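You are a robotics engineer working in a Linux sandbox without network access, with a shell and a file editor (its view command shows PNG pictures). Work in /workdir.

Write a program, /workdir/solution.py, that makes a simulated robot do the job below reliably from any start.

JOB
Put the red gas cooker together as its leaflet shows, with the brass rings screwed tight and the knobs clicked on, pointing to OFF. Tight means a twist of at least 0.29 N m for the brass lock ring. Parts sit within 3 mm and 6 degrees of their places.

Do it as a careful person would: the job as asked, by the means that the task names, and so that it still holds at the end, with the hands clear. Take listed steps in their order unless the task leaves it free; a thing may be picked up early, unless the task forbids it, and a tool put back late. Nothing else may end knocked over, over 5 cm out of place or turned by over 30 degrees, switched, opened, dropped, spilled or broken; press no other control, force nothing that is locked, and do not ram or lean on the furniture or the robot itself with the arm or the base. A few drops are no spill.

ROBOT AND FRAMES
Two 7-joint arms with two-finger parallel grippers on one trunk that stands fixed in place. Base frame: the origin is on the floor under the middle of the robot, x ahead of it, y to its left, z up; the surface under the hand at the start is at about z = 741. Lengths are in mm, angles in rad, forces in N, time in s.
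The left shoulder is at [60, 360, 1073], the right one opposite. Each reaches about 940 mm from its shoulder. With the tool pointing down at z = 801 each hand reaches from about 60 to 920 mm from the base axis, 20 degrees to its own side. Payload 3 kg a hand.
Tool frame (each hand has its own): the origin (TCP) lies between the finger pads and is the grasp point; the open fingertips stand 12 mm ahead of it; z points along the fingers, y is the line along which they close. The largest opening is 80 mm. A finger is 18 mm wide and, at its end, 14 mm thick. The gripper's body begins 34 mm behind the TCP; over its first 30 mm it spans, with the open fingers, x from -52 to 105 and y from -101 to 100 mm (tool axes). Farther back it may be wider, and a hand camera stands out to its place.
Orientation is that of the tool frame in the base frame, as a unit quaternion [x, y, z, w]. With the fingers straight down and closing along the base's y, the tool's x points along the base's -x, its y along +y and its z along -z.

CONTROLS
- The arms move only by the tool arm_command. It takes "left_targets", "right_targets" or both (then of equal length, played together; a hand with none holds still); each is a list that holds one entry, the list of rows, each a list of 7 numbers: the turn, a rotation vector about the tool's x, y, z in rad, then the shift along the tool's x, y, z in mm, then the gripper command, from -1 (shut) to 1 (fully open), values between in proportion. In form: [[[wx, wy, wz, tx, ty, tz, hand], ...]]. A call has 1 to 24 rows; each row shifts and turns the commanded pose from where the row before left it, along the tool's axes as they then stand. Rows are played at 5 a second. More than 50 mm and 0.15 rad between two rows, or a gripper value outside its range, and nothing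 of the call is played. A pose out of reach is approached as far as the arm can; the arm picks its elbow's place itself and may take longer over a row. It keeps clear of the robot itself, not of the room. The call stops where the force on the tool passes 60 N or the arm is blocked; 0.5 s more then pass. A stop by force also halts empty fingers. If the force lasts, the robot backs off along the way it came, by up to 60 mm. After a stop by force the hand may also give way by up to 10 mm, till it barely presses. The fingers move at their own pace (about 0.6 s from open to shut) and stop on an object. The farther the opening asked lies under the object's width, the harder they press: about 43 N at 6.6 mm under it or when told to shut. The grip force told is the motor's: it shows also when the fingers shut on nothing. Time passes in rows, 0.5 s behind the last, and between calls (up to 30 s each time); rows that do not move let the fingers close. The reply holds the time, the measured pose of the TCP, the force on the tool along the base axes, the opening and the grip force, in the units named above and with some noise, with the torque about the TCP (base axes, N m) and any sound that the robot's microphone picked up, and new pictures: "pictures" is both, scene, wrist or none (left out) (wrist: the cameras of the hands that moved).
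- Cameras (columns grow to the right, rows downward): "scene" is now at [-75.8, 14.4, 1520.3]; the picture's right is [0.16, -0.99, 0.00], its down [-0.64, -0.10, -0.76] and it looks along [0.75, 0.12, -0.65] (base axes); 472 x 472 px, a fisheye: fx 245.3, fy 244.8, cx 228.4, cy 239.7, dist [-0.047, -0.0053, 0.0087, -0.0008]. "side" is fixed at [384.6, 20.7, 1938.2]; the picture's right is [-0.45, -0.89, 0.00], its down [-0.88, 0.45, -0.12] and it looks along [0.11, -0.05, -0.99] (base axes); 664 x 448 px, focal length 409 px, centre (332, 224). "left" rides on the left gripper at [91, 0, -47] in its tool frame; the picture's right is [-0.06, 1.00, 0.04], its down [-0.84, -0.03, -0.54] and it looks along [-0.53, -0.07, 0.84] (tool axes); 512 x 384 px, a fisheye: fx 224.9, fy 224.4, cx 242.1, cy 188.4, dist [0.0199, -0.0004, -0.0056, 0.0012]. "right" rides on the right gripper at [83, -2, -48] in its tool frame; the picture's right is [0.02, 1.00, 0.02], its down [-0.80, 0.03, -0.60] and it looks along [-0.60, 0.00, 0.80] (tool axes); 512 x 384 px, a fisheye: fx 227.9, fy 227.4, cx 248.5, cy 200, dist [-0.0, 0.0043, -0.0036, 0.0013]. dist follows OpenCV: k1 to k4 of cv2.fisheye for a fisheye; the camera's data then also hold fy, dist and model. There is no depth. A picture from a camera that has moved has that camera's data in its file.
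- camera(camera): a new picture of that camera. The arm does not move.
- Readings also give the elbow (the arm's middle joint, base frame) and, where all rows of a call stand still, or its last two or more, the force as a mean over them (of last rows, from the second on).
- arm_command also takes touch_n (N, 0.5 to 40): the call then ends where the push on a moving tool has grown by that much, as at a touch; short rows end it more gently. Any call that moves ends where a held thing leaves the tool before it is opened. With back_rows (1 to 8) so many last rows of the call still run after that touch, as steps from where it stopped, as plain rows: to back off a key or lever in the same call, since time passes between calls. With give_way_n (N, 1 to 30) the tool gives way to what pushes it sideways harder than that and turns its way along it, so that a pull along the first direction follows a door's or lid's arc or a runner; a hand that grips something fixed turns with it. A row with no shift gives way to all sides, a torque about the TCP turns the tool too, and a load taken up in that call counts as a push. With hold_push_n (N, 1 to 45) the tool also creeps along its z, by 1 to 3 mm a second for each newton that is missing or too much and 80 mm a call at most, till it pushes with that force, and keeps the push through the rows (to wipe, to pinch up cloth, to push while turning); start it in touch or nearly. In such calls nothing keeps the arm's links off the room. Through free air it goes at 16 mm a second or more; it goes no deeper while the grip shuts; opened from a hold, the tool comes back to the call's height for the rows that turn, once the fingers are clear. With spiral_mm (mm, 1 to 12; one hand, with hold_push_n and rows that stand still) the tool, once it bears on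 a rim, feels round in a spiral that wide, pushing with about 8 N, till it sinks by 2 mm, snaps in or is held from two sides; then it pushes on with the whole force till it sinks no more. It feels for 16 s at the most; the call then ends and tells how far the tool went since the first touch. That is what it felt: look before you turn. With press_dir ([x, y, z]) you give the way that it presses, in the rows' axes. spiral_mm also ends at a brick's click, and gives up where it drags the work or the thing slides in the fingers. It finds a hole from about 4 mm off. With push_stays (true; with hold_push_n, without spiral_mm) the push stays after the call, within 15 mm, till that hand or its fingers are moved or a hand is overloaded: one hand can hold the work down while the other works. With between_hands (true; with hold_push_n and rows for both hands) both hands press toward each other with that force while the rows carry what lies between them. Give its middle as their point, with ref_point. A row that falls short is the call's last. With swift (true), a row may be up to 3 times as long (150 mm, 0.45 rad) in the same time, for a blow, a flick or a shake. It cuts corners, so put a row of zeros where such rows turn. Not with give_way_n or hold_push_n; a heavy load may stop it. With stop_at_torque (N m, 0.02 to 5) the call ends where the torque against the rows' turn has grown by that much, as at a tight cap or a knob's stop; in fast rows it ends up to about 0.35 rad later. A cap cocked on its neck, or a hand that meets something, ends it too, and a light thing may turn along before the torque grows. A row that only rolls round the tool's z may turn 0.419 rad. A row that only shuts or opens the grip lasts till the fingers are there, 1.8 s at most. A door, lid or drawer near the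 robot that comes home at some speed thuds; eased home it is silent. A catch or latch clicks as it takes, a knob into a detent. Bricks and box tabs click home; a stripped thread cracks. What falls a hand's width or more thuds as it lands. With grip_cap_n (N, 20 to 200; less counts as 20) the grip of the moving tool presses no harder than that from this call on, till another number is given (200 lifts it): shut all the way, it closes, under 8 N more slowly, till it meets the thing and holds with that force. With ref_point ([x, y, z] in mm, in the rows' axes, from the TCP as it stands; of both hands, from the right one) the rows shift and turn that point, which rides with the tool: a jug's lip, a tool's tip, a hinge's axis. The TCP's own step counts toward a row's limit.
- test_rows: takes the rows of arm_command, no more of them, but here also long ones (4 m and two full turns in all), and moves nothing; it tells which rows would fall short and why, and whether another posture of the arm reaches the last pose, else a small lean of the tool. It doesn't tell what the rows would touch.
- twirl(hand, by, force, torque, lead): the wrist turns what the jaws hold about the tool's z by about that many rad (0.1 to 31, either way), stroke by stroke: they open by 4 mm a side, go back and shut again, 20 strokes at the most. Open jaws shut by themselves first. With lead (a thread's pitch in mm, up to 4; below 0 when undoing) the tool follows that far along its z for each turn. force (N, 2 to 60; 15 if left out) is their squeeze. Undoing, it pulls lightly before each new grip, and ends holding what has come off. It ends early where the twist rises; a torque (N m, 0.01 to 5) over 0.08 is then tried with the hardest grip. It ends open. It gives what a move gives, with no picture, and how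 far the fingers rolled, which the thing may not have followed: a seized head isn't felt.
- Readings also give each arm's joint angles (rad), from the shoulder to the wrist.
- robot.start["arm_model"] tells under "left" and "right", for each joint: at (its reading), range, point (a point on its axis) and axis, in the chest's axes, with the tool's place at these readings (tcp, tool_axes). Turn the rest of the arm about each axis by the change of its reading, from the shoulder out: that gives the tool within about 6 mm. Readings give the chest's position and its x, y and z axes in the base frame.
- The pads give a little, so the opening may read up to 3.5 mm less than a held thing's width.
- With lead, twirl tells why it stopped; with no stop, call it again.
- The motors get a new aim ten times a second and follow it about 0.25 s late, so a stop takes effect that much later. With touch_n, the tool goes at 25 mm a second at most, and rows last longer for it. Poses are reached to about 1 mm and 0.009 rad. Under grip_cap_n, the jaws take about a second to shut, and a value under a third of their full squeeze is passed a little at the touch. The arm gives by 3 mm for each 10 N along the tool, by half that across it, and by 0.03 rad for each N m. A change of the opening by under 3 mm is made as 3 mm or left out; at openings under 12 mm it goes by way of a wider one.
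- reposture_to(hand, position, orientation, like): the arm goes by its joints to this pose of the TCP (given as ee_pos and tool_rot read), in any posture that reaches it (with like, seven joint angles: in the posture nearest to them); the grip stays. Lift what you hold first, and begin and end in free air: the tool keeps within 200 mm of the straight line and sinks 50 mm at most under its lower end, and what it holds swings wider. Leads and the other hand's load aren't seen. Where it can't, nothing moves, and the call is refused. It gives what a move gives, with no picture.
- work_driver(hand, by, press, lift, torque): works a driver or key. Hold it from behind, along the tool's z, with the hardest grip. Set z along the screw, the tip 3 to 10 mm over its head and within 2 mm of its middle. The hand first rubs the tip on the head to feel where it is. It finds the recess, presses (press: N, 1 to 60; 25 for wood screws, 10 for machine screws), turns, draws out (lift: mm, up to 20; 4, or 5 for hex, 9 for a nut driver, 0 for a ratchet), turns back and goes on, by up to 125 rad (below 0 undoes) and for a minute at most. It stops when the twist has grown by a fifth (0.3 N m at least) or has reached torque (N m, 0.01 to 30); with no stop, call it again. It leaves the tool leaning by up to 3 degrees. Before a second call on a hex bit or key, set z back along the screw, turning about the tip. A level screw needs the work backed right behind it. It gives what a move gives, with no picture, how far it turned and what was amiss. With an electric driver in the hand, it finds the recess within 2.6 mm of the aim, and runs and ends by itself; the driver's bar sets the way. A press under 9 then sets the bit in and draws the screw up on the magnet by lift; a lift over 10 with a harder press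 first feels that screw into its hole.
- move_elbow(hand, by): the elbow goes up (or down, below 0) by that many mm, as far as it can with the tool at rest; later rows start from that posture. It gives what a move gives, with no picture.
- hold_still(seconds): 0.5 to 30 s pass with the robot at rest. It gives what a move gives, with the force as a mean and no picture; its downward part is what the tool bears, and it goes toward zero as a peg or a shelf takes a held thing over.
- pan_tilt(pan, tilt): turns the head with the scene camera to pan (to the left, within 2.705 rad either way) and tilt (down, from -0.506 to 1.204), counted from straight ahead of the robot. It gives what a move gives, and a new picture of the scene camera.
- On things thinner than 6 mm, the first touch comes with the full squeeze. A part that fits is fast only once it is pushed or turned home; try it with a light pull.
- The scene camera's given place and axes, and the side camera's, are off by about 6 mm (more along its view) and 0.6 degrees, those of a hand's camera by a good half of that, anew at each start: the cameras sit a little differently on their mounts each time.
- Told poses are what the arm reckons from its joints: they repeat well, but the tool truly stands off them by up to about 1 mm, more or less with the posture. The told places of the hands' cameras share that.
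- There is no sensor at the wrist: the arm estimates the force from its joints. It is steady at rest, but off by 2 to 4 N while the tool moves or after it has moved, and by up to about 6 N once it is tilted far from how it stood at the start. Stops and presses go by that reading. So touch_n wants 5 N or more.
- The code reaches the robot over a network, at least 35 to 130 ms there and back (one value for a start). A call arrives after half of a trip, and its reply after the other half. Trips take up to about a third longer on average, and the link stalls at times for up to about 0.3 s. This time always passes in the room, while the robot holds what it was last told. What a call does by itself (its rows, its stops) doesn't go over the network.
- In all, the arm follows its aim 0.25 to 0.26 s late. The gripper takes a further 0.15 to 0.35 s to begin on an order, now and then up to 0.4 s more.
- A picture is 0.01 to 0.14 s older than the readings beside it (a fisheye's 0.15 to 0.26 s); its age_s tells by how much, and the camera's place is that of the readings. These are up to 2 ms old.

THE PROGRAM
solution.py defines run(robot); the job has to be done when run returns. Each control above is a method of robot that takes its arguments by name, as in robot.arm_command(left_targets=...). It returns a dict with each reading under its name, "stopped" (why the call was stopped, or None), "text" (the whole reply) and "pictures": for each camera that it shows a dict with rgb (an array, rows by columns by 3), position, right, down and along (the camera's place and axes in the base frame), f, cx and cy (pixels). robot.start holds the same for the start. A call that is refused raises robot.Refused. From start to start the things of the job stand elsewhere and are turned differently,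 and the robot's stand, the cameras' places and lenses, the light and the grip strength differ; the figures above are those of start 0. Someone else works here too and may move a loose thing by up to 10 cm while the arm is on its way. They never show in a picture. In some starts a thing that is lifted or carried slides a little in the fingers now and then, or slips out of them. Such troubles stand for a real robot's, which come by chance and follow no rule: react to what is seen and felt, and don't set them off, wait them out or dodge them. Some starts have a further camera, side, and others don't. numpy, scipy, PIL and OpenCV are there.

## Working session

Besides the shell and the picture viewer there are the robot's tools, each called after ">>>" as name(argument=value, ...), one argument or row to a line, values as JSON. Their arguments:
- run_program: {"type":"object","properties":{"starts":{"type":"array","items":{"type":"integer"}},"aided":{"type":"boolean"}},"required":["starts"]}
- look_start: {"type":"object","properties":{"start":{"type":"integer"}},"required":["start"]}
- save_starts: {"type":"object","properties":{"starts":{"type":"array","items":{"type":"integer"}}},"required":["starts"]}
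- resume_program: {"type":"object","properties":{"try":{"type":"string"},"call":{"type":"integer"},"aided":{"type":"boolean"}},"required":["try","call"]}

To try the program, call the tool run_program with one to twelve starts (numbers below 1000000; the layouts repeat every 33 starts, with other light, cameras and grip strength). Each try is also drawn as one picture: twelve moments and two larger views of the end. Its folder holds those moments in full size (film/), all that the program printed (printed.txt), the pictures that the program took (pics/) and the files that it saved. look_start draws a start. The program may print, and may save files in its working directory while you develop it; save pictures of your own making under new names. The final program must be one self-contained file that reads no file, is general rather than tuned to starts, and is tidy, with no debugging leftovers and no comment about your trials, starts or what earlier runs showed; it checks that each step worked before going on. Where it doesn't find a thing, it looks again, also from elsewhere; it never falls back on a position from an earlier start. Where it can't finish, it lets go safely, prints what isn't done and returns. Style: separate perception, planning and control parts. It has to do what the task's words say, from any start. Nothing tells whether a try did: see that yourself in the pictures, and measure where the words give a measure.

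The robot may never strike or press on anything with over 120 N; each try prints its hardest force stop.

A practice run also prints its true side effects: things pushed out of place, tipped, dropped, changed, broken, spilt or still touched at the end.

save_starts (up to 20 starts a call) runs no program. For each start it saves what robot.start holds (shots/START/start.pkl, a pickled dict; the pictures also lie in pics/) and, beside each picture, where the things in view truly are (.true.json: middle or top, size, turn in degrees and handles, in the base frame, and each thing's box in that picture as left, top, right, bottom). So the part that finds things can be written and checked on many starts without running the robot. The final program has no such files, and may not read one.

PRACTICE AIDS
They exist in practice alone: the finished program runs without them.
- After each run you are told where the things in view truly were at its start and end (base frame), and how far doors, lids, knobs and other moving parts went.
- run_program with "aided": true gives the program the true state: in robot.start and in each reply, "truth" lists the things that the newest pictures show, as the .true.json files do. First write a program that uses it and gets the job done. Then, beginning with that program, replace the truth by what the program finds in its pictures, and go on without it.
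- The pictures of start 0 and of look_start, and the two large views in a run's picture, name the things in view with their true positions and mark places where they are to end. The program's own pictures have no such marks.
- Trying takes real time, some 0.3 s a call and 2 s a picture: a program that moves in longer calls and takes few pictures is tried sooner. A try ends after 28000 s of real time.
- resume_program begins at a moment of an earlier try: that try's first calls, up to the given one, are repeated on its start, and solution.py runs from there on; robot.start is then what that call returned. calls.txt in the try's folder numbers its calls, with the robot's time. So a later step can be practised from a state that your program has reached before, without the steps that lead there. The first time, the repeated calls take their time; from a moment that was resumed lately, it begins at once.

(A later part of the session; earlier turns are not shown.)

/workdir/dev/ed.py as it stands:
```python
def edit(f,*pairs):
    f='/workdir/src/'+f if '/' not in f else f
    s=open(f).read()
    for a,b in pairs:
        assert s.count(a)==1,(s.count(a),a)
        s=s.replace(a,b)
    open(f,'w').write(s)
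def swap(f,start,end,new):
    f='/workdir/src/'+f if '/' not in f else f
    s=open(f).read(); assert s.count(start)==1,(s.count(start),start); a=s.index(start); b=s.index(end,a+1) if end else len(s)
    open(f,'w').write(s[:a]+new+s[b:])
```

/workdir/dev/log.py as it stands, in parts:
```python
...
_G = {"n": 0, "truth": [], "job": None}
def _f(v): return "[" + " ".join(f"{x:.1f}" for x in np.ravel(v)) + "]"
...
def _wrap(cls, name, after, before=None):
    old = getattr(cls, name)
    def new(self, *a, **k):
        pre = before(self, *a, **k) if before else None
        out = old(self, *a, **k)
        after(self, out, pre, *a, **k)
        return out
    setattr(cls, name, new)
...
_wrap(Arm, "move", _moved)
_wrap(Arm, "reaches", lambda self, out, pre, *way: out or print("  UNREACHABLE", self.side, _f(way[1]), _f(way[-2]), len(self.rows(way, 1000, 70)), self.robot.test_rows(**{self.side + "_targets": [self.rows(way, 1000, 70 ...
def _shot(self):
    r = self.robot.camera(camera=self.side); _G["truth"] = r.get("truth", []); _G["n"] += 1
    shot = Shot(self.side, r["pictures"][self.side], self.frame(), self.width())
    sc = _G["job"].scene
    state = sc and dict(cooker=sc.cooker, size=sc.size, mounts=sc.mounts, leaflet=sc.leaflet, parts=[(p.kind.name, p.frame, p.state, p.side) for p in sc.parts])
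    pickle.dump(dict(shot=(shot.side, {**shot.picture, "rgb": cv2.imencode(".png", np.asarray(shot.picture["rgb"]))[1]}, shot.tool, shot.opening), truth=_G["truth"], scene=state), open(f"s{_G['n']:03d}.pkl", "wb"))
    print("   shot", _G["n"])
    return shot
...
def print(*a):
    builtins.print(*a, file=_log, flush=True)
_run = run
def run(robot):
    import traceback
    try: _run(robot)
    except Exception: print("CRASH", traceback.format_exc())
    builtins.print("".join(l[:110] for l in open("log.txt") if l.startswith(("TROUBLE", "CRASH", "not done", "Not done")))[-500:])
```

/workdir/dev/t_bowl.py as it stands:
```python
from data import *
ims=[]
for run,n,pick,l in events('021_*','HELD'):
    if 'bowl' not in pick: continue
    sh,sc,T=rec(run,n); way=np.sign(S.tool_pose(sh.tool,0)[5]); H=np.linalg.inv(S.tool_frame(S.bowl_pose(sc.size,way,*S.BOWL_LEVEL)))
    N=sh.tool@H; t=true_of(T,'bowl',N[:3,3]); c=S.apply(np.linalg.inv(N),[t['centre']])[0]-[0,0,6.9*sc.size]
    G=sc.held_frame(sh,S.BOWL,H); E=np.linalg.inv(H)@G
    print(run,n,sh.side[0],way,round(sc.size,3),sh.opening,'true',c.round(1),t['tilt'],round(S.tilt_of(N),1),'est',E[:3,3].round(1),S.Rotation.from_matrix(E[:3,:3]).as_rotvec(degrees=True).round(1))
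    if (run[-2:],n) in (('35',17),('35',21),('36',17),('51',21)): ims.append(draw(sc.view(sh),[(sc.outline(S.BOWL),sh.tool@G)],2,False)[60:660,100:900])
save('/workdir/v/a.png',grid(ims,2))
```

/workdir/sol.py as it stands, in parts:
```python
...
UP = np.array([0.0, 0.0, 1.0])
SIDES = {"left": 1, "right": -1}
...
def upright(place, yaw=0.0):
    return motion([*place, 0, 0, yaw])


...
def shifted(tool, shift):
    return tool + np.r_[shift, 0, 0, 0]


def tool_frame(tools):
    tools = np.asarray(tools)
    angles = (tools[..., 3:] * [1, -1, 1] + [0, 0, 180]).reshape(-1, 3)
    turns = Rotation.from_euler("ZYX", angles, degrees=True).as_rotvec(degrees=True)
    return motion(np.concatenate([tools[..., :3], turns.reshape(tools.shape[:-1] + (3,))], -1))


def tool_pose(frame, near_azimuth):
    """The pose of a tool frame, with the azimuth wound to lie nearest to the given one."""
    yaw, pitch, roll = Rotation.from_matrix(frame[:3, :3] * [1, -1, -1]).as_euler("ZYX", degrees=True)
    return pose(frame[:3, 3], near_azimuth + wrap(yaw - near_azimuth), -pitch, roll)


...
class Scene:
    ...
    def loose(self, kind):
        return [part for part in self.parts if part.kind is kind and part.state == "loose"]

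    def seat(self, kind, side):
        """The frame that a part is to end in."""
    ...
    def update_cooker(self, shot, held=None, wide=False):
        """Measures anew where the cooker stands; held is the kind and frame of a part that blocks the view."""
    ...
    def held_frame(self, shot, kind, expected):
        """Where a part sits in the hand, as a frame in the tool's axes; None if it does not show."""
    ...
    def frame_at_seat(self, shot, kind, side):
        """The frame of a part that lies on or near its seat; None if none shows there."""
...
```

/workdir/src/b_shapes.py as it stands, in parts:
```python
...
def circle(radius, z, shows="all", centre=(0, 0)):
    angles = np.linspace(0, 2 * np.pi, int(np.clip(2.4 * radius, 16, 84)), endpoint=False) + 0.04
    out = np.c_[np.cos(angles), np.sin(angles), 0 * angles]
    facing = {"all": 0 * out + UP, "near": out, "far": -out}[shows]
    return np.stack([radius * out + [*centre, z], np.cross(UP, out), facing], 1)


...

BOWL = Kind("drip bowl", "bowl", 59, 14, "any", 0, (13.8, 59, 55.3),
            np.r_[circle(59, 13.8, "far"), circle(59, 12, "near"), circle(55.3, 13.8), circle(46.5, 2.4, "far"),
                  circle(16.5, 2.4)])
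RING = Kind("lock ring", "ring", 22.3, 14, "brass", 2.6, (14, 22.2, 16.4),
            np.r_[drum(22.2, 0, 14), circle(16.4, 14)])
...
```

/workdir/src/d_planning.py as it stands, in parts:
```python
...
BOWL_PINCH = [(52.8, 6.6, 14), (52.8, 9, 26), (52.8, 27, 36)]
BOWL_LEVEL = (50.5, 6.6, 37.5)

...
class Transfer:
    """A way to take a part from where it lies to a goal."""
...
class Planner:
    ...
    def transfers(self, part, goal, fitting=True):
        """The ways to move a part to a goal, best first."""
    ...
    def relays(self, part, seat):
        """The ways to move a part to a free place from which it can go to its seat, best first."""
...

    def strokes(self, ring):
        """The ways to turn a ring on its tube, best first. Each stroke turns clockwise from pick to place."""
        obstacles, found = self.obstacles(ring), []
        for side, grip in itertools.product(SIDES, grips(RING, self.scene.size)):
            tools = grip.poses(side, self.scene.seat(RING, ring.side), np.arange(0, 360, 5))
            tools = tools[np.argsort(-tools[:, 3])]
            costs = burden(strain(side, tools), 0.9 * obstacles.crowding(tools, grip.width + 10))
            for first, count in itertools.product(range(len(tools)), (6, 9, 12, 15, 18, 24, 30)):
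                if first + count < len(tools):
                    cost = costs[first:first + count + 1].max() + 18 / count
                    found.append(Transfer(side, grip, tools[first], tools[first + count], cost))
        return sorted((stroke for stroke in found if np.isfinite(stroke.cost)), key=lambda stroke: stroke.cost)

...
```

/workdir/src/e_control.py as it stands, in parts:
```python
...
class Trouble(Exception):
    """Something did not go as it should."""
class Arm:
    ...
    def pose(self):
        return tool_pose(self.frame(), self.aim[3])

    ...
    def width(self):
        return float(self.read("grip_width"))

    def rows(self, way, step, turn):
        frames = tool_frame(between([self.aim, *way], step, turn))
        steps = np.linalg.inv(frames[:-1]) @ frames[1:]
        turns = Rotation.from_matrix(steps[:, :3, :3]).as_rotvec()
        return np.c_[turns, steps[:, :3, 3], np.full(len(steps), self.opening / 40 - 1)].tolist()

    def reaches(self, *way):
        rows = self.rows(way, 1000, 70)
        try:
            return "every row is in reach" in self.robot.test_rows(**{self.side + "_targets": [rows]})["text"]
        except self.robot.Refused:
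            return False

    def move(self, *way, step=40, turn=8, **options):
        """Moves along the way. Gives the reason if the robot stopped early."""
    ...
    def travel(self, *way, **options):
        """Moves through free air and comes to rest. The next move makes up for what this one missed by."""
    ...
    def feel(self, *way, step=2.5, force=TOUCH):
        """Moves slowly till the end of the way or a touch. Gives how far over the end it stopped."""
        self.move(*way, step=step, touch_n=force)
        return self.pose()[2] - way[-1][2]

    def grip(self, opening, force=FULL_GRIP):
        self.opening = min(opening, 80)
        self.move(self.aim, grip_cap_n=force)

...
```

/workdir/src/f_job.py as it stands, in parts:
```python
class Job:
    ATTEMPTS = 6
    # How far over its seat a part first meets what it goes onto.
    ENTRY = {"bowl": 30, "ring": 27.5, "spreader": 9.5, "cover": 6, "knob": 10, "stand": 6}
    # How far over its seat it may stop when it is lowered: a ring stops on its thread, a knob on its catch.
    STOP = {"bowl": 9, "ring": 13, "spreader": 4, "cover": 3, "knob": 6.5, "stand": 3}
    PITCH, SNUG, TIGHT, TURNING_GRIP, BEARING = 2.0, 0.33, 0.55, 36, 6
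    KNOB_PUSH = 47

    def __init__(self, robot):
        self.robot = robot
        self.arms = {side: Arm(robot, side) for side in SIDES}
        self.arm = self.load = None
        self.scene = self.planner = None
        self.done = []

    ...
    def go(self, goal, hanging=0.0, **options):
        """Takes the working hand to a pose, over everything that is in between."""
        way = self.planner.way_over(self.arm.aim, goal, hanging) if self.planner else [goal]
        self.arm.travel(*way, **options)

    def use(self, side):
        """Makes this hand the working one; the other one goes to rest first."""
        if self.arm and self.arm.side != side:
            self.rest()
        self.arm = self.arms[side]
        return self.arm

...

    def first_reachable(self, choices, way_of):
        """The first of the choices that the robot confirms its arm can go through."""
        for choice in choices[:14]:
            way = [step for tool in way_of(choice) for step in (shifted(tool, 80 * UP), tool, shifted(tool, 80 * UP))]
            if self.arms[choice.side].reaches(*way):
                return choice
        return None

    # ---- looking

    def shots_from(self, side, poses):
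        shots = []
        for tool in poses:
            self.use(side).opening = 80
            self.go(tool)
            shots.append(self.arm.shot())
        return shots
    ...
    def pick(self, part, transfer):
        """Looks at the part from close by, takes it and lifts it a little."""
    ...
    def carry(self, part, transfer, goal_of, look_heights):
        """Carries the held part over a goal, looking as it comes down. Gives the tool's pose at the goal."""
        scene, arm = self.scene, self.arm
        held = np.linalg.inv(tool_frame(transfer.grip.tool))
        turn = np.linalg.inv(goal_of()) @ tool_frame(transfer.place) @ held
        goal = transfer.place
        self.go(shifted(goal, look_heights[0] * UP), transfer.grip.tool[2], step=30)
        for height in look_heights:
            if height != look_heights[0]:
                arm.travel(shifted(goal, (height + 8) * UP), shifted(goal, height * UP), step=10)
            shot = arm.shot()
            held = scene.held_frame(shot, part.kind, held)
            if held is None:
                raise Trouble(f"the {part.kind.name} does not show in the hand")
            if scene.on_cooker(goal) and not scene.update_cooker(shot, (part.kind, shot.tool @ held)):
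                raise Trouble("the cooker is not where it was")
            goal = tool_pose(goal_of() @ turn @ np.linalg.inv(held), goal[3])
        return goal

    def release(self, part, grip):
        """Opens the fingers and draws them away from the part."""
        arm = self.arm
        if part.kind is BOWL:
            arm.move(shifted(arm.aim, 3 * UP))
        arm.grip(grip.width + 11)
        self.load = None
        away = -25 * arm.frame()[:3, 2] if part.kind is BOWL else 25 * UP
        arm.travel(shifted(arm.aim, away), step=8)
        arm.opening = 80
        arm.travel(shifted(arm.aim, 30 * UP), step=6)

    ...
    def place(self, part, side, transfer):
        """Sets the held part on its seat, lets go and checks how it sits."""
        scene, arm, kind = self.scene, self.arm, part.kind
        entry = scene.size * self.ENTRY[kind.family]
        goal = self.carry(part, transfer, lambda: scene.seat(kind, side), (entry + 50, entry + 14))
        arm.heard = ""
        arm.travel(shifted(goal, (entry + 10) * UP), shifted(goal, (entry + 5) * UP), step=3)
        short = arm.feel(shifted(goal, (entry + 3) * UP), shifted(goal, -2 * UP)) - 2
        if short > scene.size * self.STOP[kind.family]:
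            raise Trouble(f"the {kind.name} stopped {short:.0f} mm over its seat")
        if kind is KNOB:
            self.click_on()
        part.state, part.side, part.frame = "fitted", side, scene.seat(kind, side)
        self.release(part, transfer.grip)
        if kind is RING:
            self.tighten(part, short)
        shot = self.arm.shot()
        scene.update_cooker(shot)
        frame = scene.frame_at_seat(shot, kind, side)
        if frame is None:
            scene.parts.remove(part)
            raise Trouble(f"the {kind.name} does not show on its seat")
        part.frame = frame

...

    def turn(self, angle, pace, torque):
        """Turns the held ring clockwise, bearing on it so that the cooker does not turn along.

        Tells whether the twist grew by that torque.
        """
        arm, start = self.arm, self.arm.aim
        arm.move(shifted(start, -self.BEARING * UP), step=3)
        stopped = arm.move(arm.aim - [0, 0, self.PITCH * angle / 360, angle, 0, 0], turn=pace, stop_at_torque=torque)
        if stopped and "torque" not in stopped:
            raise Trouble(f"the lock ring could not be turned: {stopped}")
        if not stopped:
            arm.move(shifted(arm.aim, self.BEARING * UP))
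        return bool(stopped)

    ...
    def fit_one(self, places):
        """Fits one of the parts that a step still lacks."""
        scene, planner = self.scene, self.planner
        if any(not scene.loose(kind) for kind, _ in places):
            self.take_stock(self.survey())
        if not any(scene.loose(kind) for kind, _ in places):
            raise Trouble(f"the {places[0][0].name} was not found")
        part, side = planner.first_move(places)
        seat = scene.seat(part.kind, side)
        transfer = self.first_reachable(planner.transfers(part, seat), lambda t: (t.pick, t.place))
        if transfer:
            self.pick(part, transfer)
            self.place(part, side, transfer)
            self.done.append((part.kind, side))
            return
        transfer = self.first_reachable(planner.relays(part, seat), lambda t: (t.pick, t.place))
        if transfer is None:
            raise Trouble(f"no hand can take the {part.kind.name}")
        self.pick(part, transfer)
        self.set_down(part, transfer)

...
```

View /workdir/v/a.png

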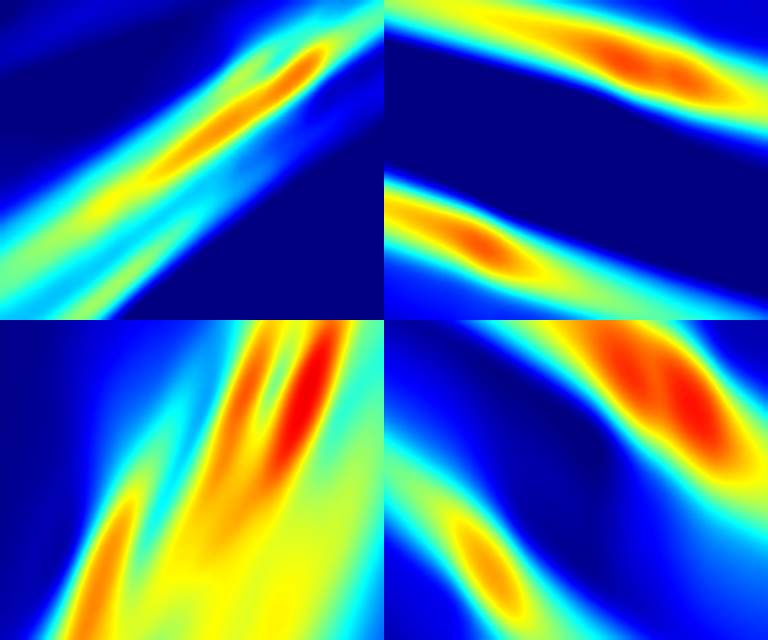

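```bash
cd /workdir/dev && python - <<'E'
from ed import *
edit('b_shapes.py',("""(13.8, 59, 55.3),
            np.r_[circle(59, 13.8, "far"), circle(59, 12, "near"), circle(55.3, 13.8), circle(46.5, 2.4, "far"),
                  circle(16.5, 2.4)])""","""(13.5, 58.8, 55.2),
            np.r_[circle(58.8, 13.3), circle(55.2, 13.8), circle(46.4, 2.4, "far"), circle(16.5, 2.4)])"""))
edit('d_planning.py',("BOWL_LEVEL = (50.5, 6.6, 37.5)","BOWL_LEVEL = (52.6, 8.3, 40)"),
("    def strokes(self, ring):","    def strokes(self, ring, azimuths):"),
("+ 18 / count\n","+ 15 / count + abs(tools[first, 3] - azimuths[side]) / 1500\n"),
("            for first, count in itertools.product(range(len(tools)), (6, 9, 12, 15, 18, 24, 30)):\n                if first + count < len(tools):","""            options = []
            for first, count in itertools.product(range(len(tools)), (7, 9, 12, 15, 18, 24, 30)):
                if first + count < len(tools):"""),
("""                    found.append(Transfer(side, grip, tools[first], tools[first + count], cost))
""","""                    options.append(Transfer(side, grip, tools[first], tools[first + count], cost))
            found.append(min(options, key=lambda stroke: stroke.cost))
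"""))
edit('e_control.py',("        rows = self.rows(way, 1000, 70)\n","        turning = np.abs(np.diff([self.aim, *way], axis=0))[:, 3:].sum()\n        rows = self.rows(way, 1000, max(20, turning / (23 - len(way))))\n"))
swap('f_job.py','    def first_reachable(','    # ---- looking','''    def first_reachable(self, transfers):
        """The first of the transfers that the robot confirms its arm can go through."""
        failed = []
        for transfer in transfers:
            ends = np.r_[transfer.pick, transfer.place, 100 * SIDES[transfer.side]]
            if len(failed) < 12 and all(np.abs(ends - other).max() > 15 for other in failed):
                way = [shifted(tool, height * UP) for tool in (transfer.pick, transfer.place) for height in (80, 0, 80)]
                if self.use(transfer.side).reaches(*way):
                    return transfer
                failed.append(ends)
        return None

''')
swap('f_job.py','        if kind is RING:\n            self.tighten(part, short)','    def turn(self, angle','''        part.frame = part.frame @ upright([0, 0, short * (kind is RING)])

    def finish(self, part):
        """Tightens a part that lies on its seat, if it is a ring, and checks how it sits."""
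        scene, kind = self.scene, part.kind
        if kind is RING:
            self.tighten(part)
        shot = self.arm.shot()
        scene.update_cooker(shot)
        frame = scene.frame_at_seat(shot, kind, part.side)
        if frame is None:
            scene.parts.remove(part)
            raise Trouble(f"the {kind.name} does not show on its seat")
        part.frame = frame
        self.done.append((kind, part.side))

    def tighten(self, ring):
        """Screws a ring down, stroke by stroke, till it is tight."""
        scene = self.scene
        stroke = self.first_reachable(self.planner.strokes(ring, {side: arm.aim[3] for side, arm in self.arms.items()}))
        if stroke is None:
            raise Trouble("no hand can turn the lock ring")
        arm, sweep = self.arm, stroke.pick[3] - stroke.place[3]
        height = ring.frame[2, 3] - scene.seat(RING, ring.side)[2, 3]
        arm.opening = stroke.grip.opening
        self.go(shifted(stroke.pick, 45 * UP))
        on_cooker = np.linalg.inv(scene.cooker) @ tool_frame(stroke.pick)
        scene.update_cooker(arm.shot())
        first = tool_pose(scene.cooker @ on_cooker, stroke.pick[3])
        arm.travel(shifted(first, (height + 16) * UP), step=10)
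        if arm.feel(shifted(first, height * UP), step=4) > 4:
            raise Trouble("the fingers met something over the lock ring")
        snug, torques = False, list(self.TIGHT)
        while torques and height > -3 * self.PITCH:
            start = shifted(first, max(height, 0) * UP)
            arm.travel(start)
            arm.grip(0, self.TURNING_GRIP)
            if abs(arm.width() - stroke.grip.width) > 5:
                raise Trouble("the fingers missed the lock ring")
            if snug and self.turn(35, 1.5, torques.pop(0)):
                return self.release(ring, stroke.grip)
            late = height < 1.1 * self.PITCH
            snug = not snug and self.turn(min(sweep, 90) if late else sweep, 4 if late else 8, self.SNUG)
            height += self.PITCH * (arm.aim[3] - start[3]) / 360
            arm.grip(stroke.grip.width + 10)
        raise Trouble("the lock ring does not get tight")

''')
edit('f_job.py',("    PITCH, SNUG, TIGHT, TURNING_GRIP, BEARING = 2.0, 0.33, 0.55, 36, 6\n","    PITCH, SNUG, TIGHT, TURNING_GRIP, BEARING = 2.0, 0.36, (0.52, 0.52, 0.45, 0.4, 0.4, 0.36), 40, 7\n"),
("""            arm.move(shifted(arm.aim, 3 * UP))
        arm.grip(grip.width + 11)""","""            arm.move(shifted(arm.pose(), 4.5 * UP))
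        arm.grip(grip.width + 10)"""),
("self.first_reachable(planner.transfers(part, seat), lambda t: (t.pick, t.place))","self.first_reachable(planner.transfers(part, seat))"),
("self.first_reachable(planner.relays(part, seat), lambda t: (t.pick, t.place))","self.first_reachable(planner.relays(part, seat))"),
("""            self.done.append((part.kind, side))
            return
""","""            return self.finish(part)
"""),
("""        if any(not scene.loose(kind) for kind, _ in places):
""","""        for part in scene.parts:
            if (part.kind, part.side) in places:
                return self.finish(part)
        if any(not scene.loose(kind) for kind, _ in places):
"""),
("""        held = np.linalg.inv(tool_frame(transfer.grip.tool))
        turn = np.linalg.inv(goal_of()) @ tool_frame(transfer.place) @ held
""","""        meant = np.linalg.inv(tool_frame(transfer.grip.tool))
        turn = np.linalg.inv(goal_of()) @ tool_frame(transfer.place) @ meant
"""),("scene.held_frame(shot, part.kind, held)","scene.held_frame(shot, part.kind, meant)"),
("ATTEMPTS = 6","ATTEMPTS = 4"))
swap('/workdir/dev/log.py','_wrap(Arm, "reaches"','def _shot','''class _Spy:
    def __init__(s, r): s.r = r
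    def __getattr__(s, n): return getattr(s.r, n)
    def test_rows(s, **k):
        r = s.r.test_rows(**k); _G["test"] = f"{len(list(k.values())[0][0])} rows " + r["text"]; return r
_wrap(Arm, "reaches", lambda self, out, pre, *way: out or print("  UNREACHABLE", self.side, _f(way[1]), _f(way[-2]), _G["test"].replace("\\n", "|")[:400]))
''')
edit('/workdir/dev/log.py',("_run(robot)\n","_run(_Spy(robot))\n"))
E
cd ..; python dev/build.py log; cd dev; python t_bowl.py | awk -F'[][]' '{split($2,a," ");split($4,b," "); printf "%.1f,%.1f,%.1f  ", a[1]-b[1],a[2]-b[2],a[3]-b[3]}'
```

```text
-0.1,-0.1,-1.3  0.1,-0.4,-1.2  1.0,0.1,-0.4  0.0,-0.3,-0.6  -0.6,-1.1,0.3  -0.6,-0.3,-0.6  -0.6,-0.7,-0.6  -1.0,0.3,-0.4  -1.4,-0.1,0.0  -0.7,0.8,-1.4  0.2,0.2,-0.5  -1.0,-0.8,0.5  -0.2,-1.0,0.7  0.6,-0.2,-0.1  0.6,-0.2,0.3  0.1,-0.5,-1.1  -0.2,0.1,-0.3  -0.3,-0.1,0.1  -0.2,-0.4,-0.3  0.2,0.1,-0.8  0.2,0.7,-0.4  0.4,0.3,-0.5  0.1,-0.1,-0.9  0.2,-0.2,-0.8  0.3,-1.2,-0.3  0.7,-1.6,-0.2  -0.5,-1.7,-0.4  0.2,-0.2,0.2  0.6,-0.1,0.2  0.6,0.3,0.2  0.5,0.1,0.2  0.0,0.1,0.7  
```

>>> run_program(
  starts=[35,36,37,40,51],
  aided=true,
)

```text
start 35: the program ran to its end; ended at 920 s after 466 calls; force stops 0; side effects: none; picture: runs/023_start35/film.png
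truly, at the start (base frame, mm): gas cooker middle [779.0, -14.0, 782.0], turned -90.0 degrees; drip bowl middle [539.0, 236.0, 746.0], turned 119.0 degrees; large flame spreader middle [538.0, -119.0, 751.0], turned 77.0 degrees; large burner cover middle [613.0, 74.0, 745.0], turned 73.0 degrees; round pot stand middle [805.0, 328.0, 771.0], turned -87.0 degrees; drip bowl middle [558.0, -332.0, 746.0], turned 87.0 degrees; small flame spreader middle [557.0, 126.0, 751.0], turned -116.0 degrees; small burner cover middle [450.0, -17.0, 745.0], turned -108.0 degrees; round pot stand middle [873.0, -315.0, 771.0], turned 64.0 degrees; brass lock ring middle [480.0, -184.0, 746.0], turned 67.0 degrees; cooker knob middle [616.0, -169.0, 753.0], turned 95.0 degrees; brass lock ring middle [637.0, -50.0, 746.0], turned -153.0 degrees; cooker knob middle [666.0, 205.0, 753.0], turned 83.0 degrees; brass dome middle [657.0, 427.0, 748.0], turned 114.0 degrees; wooden crank grip middle [602.0, 486.0, 760.0], turned 46.0 degrees; thumb nut middle [745.0, 428.0, 747.0], turned 100.0 degrees
truly, at the end (base frame, mm): gas cooker middle [779.0, -13.0, 782.0], turned -90.0 degrees; drip bowl middle [798.0, -94.0, 802.0], turned 88.0 degrees; large flame spreader middle [800.0, 87.0, 828.0], turned 117.0 degrees; large burner cover middle [800.0, 87.0, 839.0], turned 63.0 degrees; round pot stand middle [805.0, 328.0, 771.0], turned -87.0 degrees; drip bowl middle [799.0, 86.0, 802.0], turned -118.0 degrees; small flame spreader middle [799.0, -93.0, 828.0], turned 94.0 degrees; small burner cover middle [799.0, -93.0, 839.0], turned 42.0 degrees; round pot stand middle [873.0, -315.0, 771.0], turned 64.0 degrees; brass lock ring middle [799.0, -93.0, 805.0], turned 34.0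 degrees; cooker knob middle [574.0, -149.0, 756.0], turned -48.0 degrees; brass lock ring middle [800.0, 87.0, 805.0], turned 46.0 degrees; cooker knob middle [705.0, 37.0, 812.0], turned -90.0 degrees; wooden crank grip middle [602.0, 486.0, 760.0], turned 46.0 degrees; brass dome middle [657.0, 427.0, 748.0], turned 114.0 degrees; nylon spacer middle [642.0, 591.0, 749.0], turned -91.0 degrees
TROUBLE the knob stopped 8 mm over its seat
TROUBLE the right arm was stopped: stopped in row 8 (right hand): the held thing left the tool; the commanded TROUBLE the knob was not found
TROUBLE the knob was not found
TROUBLE the knob was not found
not done: [('knob', 'right'), ('pot stand', 'left'), ('pot stand', 'right')]

start 36: the program ran to its end; ended at 963 s after 546 calls; force stops 0; side effects: none; picture: runs/023_start36/film.png
truly, at the start (base frame, mm): gas cooker middle [765.0, 102.0, 776.0], turned -82.0 degrees; drip bowl middle [593.0, 446.0, 742.0], turned 71.0 degrees; large flame spreader middle [559.0, -42.0, 746.0], turned 29.0 degrees; large burner cover middle [540.0, 75.0, 741.0], turned 117.0 degrees; round pot stand middle [837.0, 426.0, 765.0], turned -104.0 degrees; drip bowl middle [607.0, -213.0, 742.0], turned -108.0 degrees; small flame spreader middle [748.0, -181.0, 746.0], turned -2.0 degrees; small burner cover middle [415.0, 116.0, 741.0], turned 84.0 degrees; round pot stand middle [886.0, -212.0, 765.0], turned 72.0 degrees; brass lock ring middle [414.0, -23.0, 742.0], turned 111.0 degrees; cooker knob middle [574.0, 192.0, 748.0], turned -45.0 degrees; brass lock ring middle [443.0, -110.0, 742.0], turned 54.0 degrees; cooker knob middle [481.0, 244.0, 748.0], turned 136.0 degrees; wooden crank grip middle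 [505.0, 587.0, 755.0], turned 116.0 degrees; brass dome middle [584.0, 569.0, 744.0], turned 69.0 degrees; thumb nut middle [658.0, 562.0, 742.0], turned 83.0 degrees
truly, at the end (base frame, mm): gas cooker middle [773.0, 99.0, 776.0], turned -82.0 degrees; drip bowl middle [779.0, 197.0, 795.0], turned -61.0 degrees; large flame spreader middle [779.0, 197.0, 820.0], turned 47.0 degrees; large burner cover middle [779.0, 198.0, 831.0], turned -15.0 degrees; round pot stand middle [837.0, 427.0, 765.0], turned -105.0 degrees; drip bowl middle [803.0, 25.0, 795.0], turned 40.0 degrees; small flame spreader middle [803.0, 26.0, 820.0], turned 16.0 degrees; small burner cover middle [803.0, 26.0, 831.0], turned -49.0 degrees; round pot stand middle [803.0, 26.0, 819.0], turned 98.0 degrees; brass lock ring middle [779.0, 196.0, 798.0], turned 93.0 degrees; cooker knob middle [707.0, 61.0, 805.0], turned -83.0 degrees; brass lock ring middle [803.0, 26.0, 798.0], turned 15.0 degrees; cooker knob middle [697.0, 137.0, 805.0], turned -83.0 degrees; wooden crank grip middle [505.0, 587.0, 755.0], turned 116.0 degrees; brass dome middle [584.0, 569.0, 744.0], turned 69.0 degrees; nylon spacer middle [532.0, 654.0, 744.0], turned -40.0 degrees
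TROUBLE the fingers met something over the lock ring
TROUBLE the lock ring is not where it was
TROUBLE the cooker is not where it was
TROUBLE the cooker is not where it was
TROUBLE the cooker is not where it was
TROUBLE the cooker is not where it was
TROUBLE the cooker is not where it was
not done: [('pot stand', 'left')]

start 37: the program ran to its end; ended at 1030 s after 599 calls; force stops 0; side effects: none; picture: runs/023_start37/film.png
truly, at the start (base frame, mm): gas cooker middle [764.0, -66.0, 787.0], turned -101.0 degrees; drip bowl middle [535.0, 243.0, 752.0], turned -179.0 degrees; large flame spreader middle [546.0, -101.0, 757.0], turned -13.0 degrees; large burner cover middle [589.0, 35.0, 751.0], turned 114.0 degrees; round pot stand middle [770.0, 277.0, 776.0], turned -95.0 degrees; drip bowl middle [565.0, -393.0, 752.0], turned 113.0 degrees; small flame spreader middle [444.0, 45.0, 757.0], turned -168.0 degrees; small burner cover middle [604.0, 170.0, 751.0], turned -44.0 degrees; round pot stand middle [740.0, -395.0, 776.0], turned -166.0 degrees; brass lock ring middle [443.0, -52.0, 752.0], turned -70.0 degrees; cooker knob middle [452.0, -113.0, 759.0], turned 50.0 degrees; brass lock ring middle [533.0, 92.0, 752.0], turned 129.0 degrees; cooker knob middle [527.0, -184.0, 759.0], turned -56.0 degrees; thumb nut middle [705.0, 393.0, 752.0], turned 91.0 degrees; brass dome middle [635.0, 425.0, 754.0], turned 92.0 degrees; thumb nut middle [679.0, 472.0, 752.0], turned 86.0 degrees
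truly, at the end (base frame, mm): gas cooker middle [764.0, -66.0, 787.0], turned -101.0 degrees; drip bowl middle [768.0, -147.0, 807.0], turned 1.0 degrees; large flame spreader middle [802.0, 26.0, 832.0], turned 16.0 degrees; large burner cover middle [803.0, 27.0, 843.0], turned -48.0 degrees; round pot stand middle [770.0, 274.0, 776.0], turned -95.0 degrees; drip bowl middle [802.0, 25.0, 807.0], turned -118.0 degrees; small flame spreader middle [769.0, -147.0, 832.0], turned -168.0 degrees; small burner cover middle [769.0, -147.0, 843.0], turned -84.0 degrees; round pot stand middle [740.0, -395.0, 776.0], turned -166.0 degrees; brass lock ring middle [768.0, -147.0, 810.0], turned -99.0 degrees; cooker knob middle [703.0, -5.0, 816.0], turned -101.0 degrees; brass lock ring middle [802.0, 26.0, 810.0], turned -175.0 degrees; cooker knob middle [688.0, -81.0, 816.0], turned -101.0 degrees; wooden crank grip middle [616.0, 504.0, 764.0], turned 140.0 degrees; brass dome middle [635.0, 425.0, 754.0], turned 92.0 degrees; nylon spacer middle [659.0, 552.0, 754.0], turned -71.0 degrees
TROUBLE the left arm was stopped: stopped in row 4 (left hand): the held thing left the tool; the commanded poTROUBLE the lock ring does not show in the hand
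TROUBLE the cooker is not where it was
TROUBLE the cooker is not where it was
TROUBLE the cooker is not where it was
TROUBLE the cooker is not where it was
TROUBLE the cooker is not where it was
TROUBLE the cooker is not where it was
not done: [('pot stand', 'left'), ('pot stand', 'right')]

start 40: the program ran to its end; ended at 1022 s after 576 calls; force stops 0; side effects: none; picture: runs/023_start40/film.png
truly, at the start (base frame, mm): gas cooker middle [825.0, -209.0, 784.0], turned -96.0 degrees; drip bowl middle [670.0, 224.0, 748.0], turned -99.0 degrees; large flame spreader middle [693.0, 37.0, 753.0], turned -46.0 degrees; large burner cover middle [580.0, -94.0, 747.0], turned -167.0 degrees; round pot stand middle [878.0, 90.0, 772.0], turned 71.0 degrees; drip bowl middle [500.0, -491.0, 748.0], turned -132.0 degrees; small flame spreader middle [636.0, -314.0, 753.0], turned 33.0 degrees; small burner cover middle [549.0, 21.0, 747.0], turned -101.0 degrees; round pot stand middle [946.0, -527.0, 772.0], turned -122.0 degrees; brass lock ring middle [646.0, -197.0, 748.0], turned 160.0 degrees; cooker knob middle [469.0, -281.0, 754.0], turned 1.0 degrees; brass lock ring middle [488.0, -88.0, 748.0], turned -174.0 degrees; cooker knob middle [516.0, -206.0, 754.0], turned 109.0 degrees; wooden crank grip middle [642.0, 378.0, 762.0], turned 57.0 degrees
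truly, at the end (base frame, mm): gas cooker middle [825.0, -210.0, 784.0], turned -96.0 degrees; drip bowl middle [837.0, -291.0, 804.0], turned -175.0 degrees; large flame spreader middle [857.0, -113.0, 829.0], turned -42.0 degrees; large burner cover middle [857.0, -113.0, 840.0], turned -33.0 degrees; round pot stand middle [574.0, 5.0, 772.0], turned 29.0 degrees; drip bowl middle [855.0, -114.0, 804.0], turned 42.0 degrees; small flame spreader middle [837.0, -291.0, 829.0], turned 57.0 degrees; small burner cover middle [837.0, -290.0, 840.0], turned -117.0 degrees; round pot stand middle [856.0, -114.0, 828.0], turned -96.0 degrees; brass lock ring middle [836.0, -291.0, 807.0], turned -33.0 degrees; cooker knob middle [758.0, -153.0, 813.0], turned -97.0 degrees; brass lock ring middle [856.0, -114.0, 807.0], turned 130.0 degrees; cooker knob middle [749.0, -231.0, 813.0], turned -96.0 degrees; wooden crank grip middle [642.0, 378.0, 762.0], turned 57.0 degrees; nylon spacer middle [699.0, 403.0, 751.0], turned -74.0 degrees
TROUBLE the left arm was stopped: stopped in row 4 (left hand): the held thing left the tool; the commanded poTROUBLE the cooker is not where it was
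TROUBLE the cooker is not where it was
TROUBLE the right arm was stopped: stopped in row 4 (right hand): the held thing left the tool; the commanded not done: [('pot stand', 'right')]

start 51: the program ran to its end; ended at 988 s after 568 calls; force stops 0; side effects: none; picture: runs/023_start51/film.png
truly, at the start (base frame, mm): gas cooker middle [832.0, -79.0, 792.0], turned -96.0 degrees; drip bowl middle [655.0, 296.0, 754.0], turned 102.0 degrees; large flame spreader middle [636.0, -90.0, 759.0], turned 95.0 degrees; large burner cover middle [684.0, 115.0, 753.0], turned -147.0 degrees; round pot stand middle [846.0, 224.0, 780.0], turned -22.0 degrees; drip bowl middle [585.0, -355.0, 754.0], turned -147.0 degrees; small flame spreader middle [590.0, 106.0, 759.0], turned 78.0 degrees; small burner cover middle [480.0, -119.0, 753.0], turned -126.0 degrees; round pot stand middle [798.0, -393.0, 780.0], turned -93.0 degrees; brass lock ring middle [626.0, 186.0, 754.0], turned 155.0 degrees; cooker knob middle [681.0, 0.0, 761.0], turned -54.0 degrees; brass lock ring middle [561.0, -71.0, 754.0], turned -9.0 degrees; cooker knob middle [676.0, -204.0, 761.0], turned 90.0 degrees; wooden crank grip middle [632.0, 425.0, 766.0], turned 75.0 degrees
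truly, at the end (base frame, mm): gas cooker middle [833.0, -80.0, 792.0], turned -96.0 degrees; drip bowl middle [865.0, 22.0, 813.0], turned -23.0 degrees; large flame spreader middle [866.0, 22.0, 840.0], turned 78.0 degrees; large burner cover middle [866.0, 21.0, 853.0], turned -173.0 degrees; round pot stand middle [846.0, 224.0, 780.0], turned -22.0 degrees; drip bowl middle [844.0, -168.0, 813.0], turned -54.0 degrees; small flame spreader middle [846.0, -167.0, 840.0], turned 41.0 degrees; small burner cover middle [846.0, -167.0, 853.0], turned -3.0 degrees; round pot stand middle [798.0, -393.0, 780.0], turned -93.0 degrees; brass lock ring middle [866.0, 22.0, 817.0], turned 96.0 degrees; cooker knob middle [595.0, 64.0, 761.0], turned -97.0 degrees; brass lock ring middle [845.0, -167.0, 817.0], turned -82.0 degrees; cooker knob middle [752.0, -103.0, 824.0], turned -96.0 degrees; wooden crank grip middle [632.0, 425.0, 766.0], turned 75.0 degrees; brass dome middle [702.0, 388.0, 755.0], turned 46.0 degrees; nylon spacer middle [719.0, 517.0, 756.0], turned -72.0 degrees
TROUBLE the left arm was stopped: stopped in row 4 (left hand): the held thing left the tool; the commanded poTROUBLE the left arm was stopped: stopped in row 8 (left hand): the held thing left the tool; the commanded poTROUBLE the knob was not found
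TROUBLE the knob was not found
TROUBLE the knob was not found
TROUBLE the knob was not found
not done: [('knob', 'left'), ('pot stand', 'left'), ('pot stand', 'right')]
```

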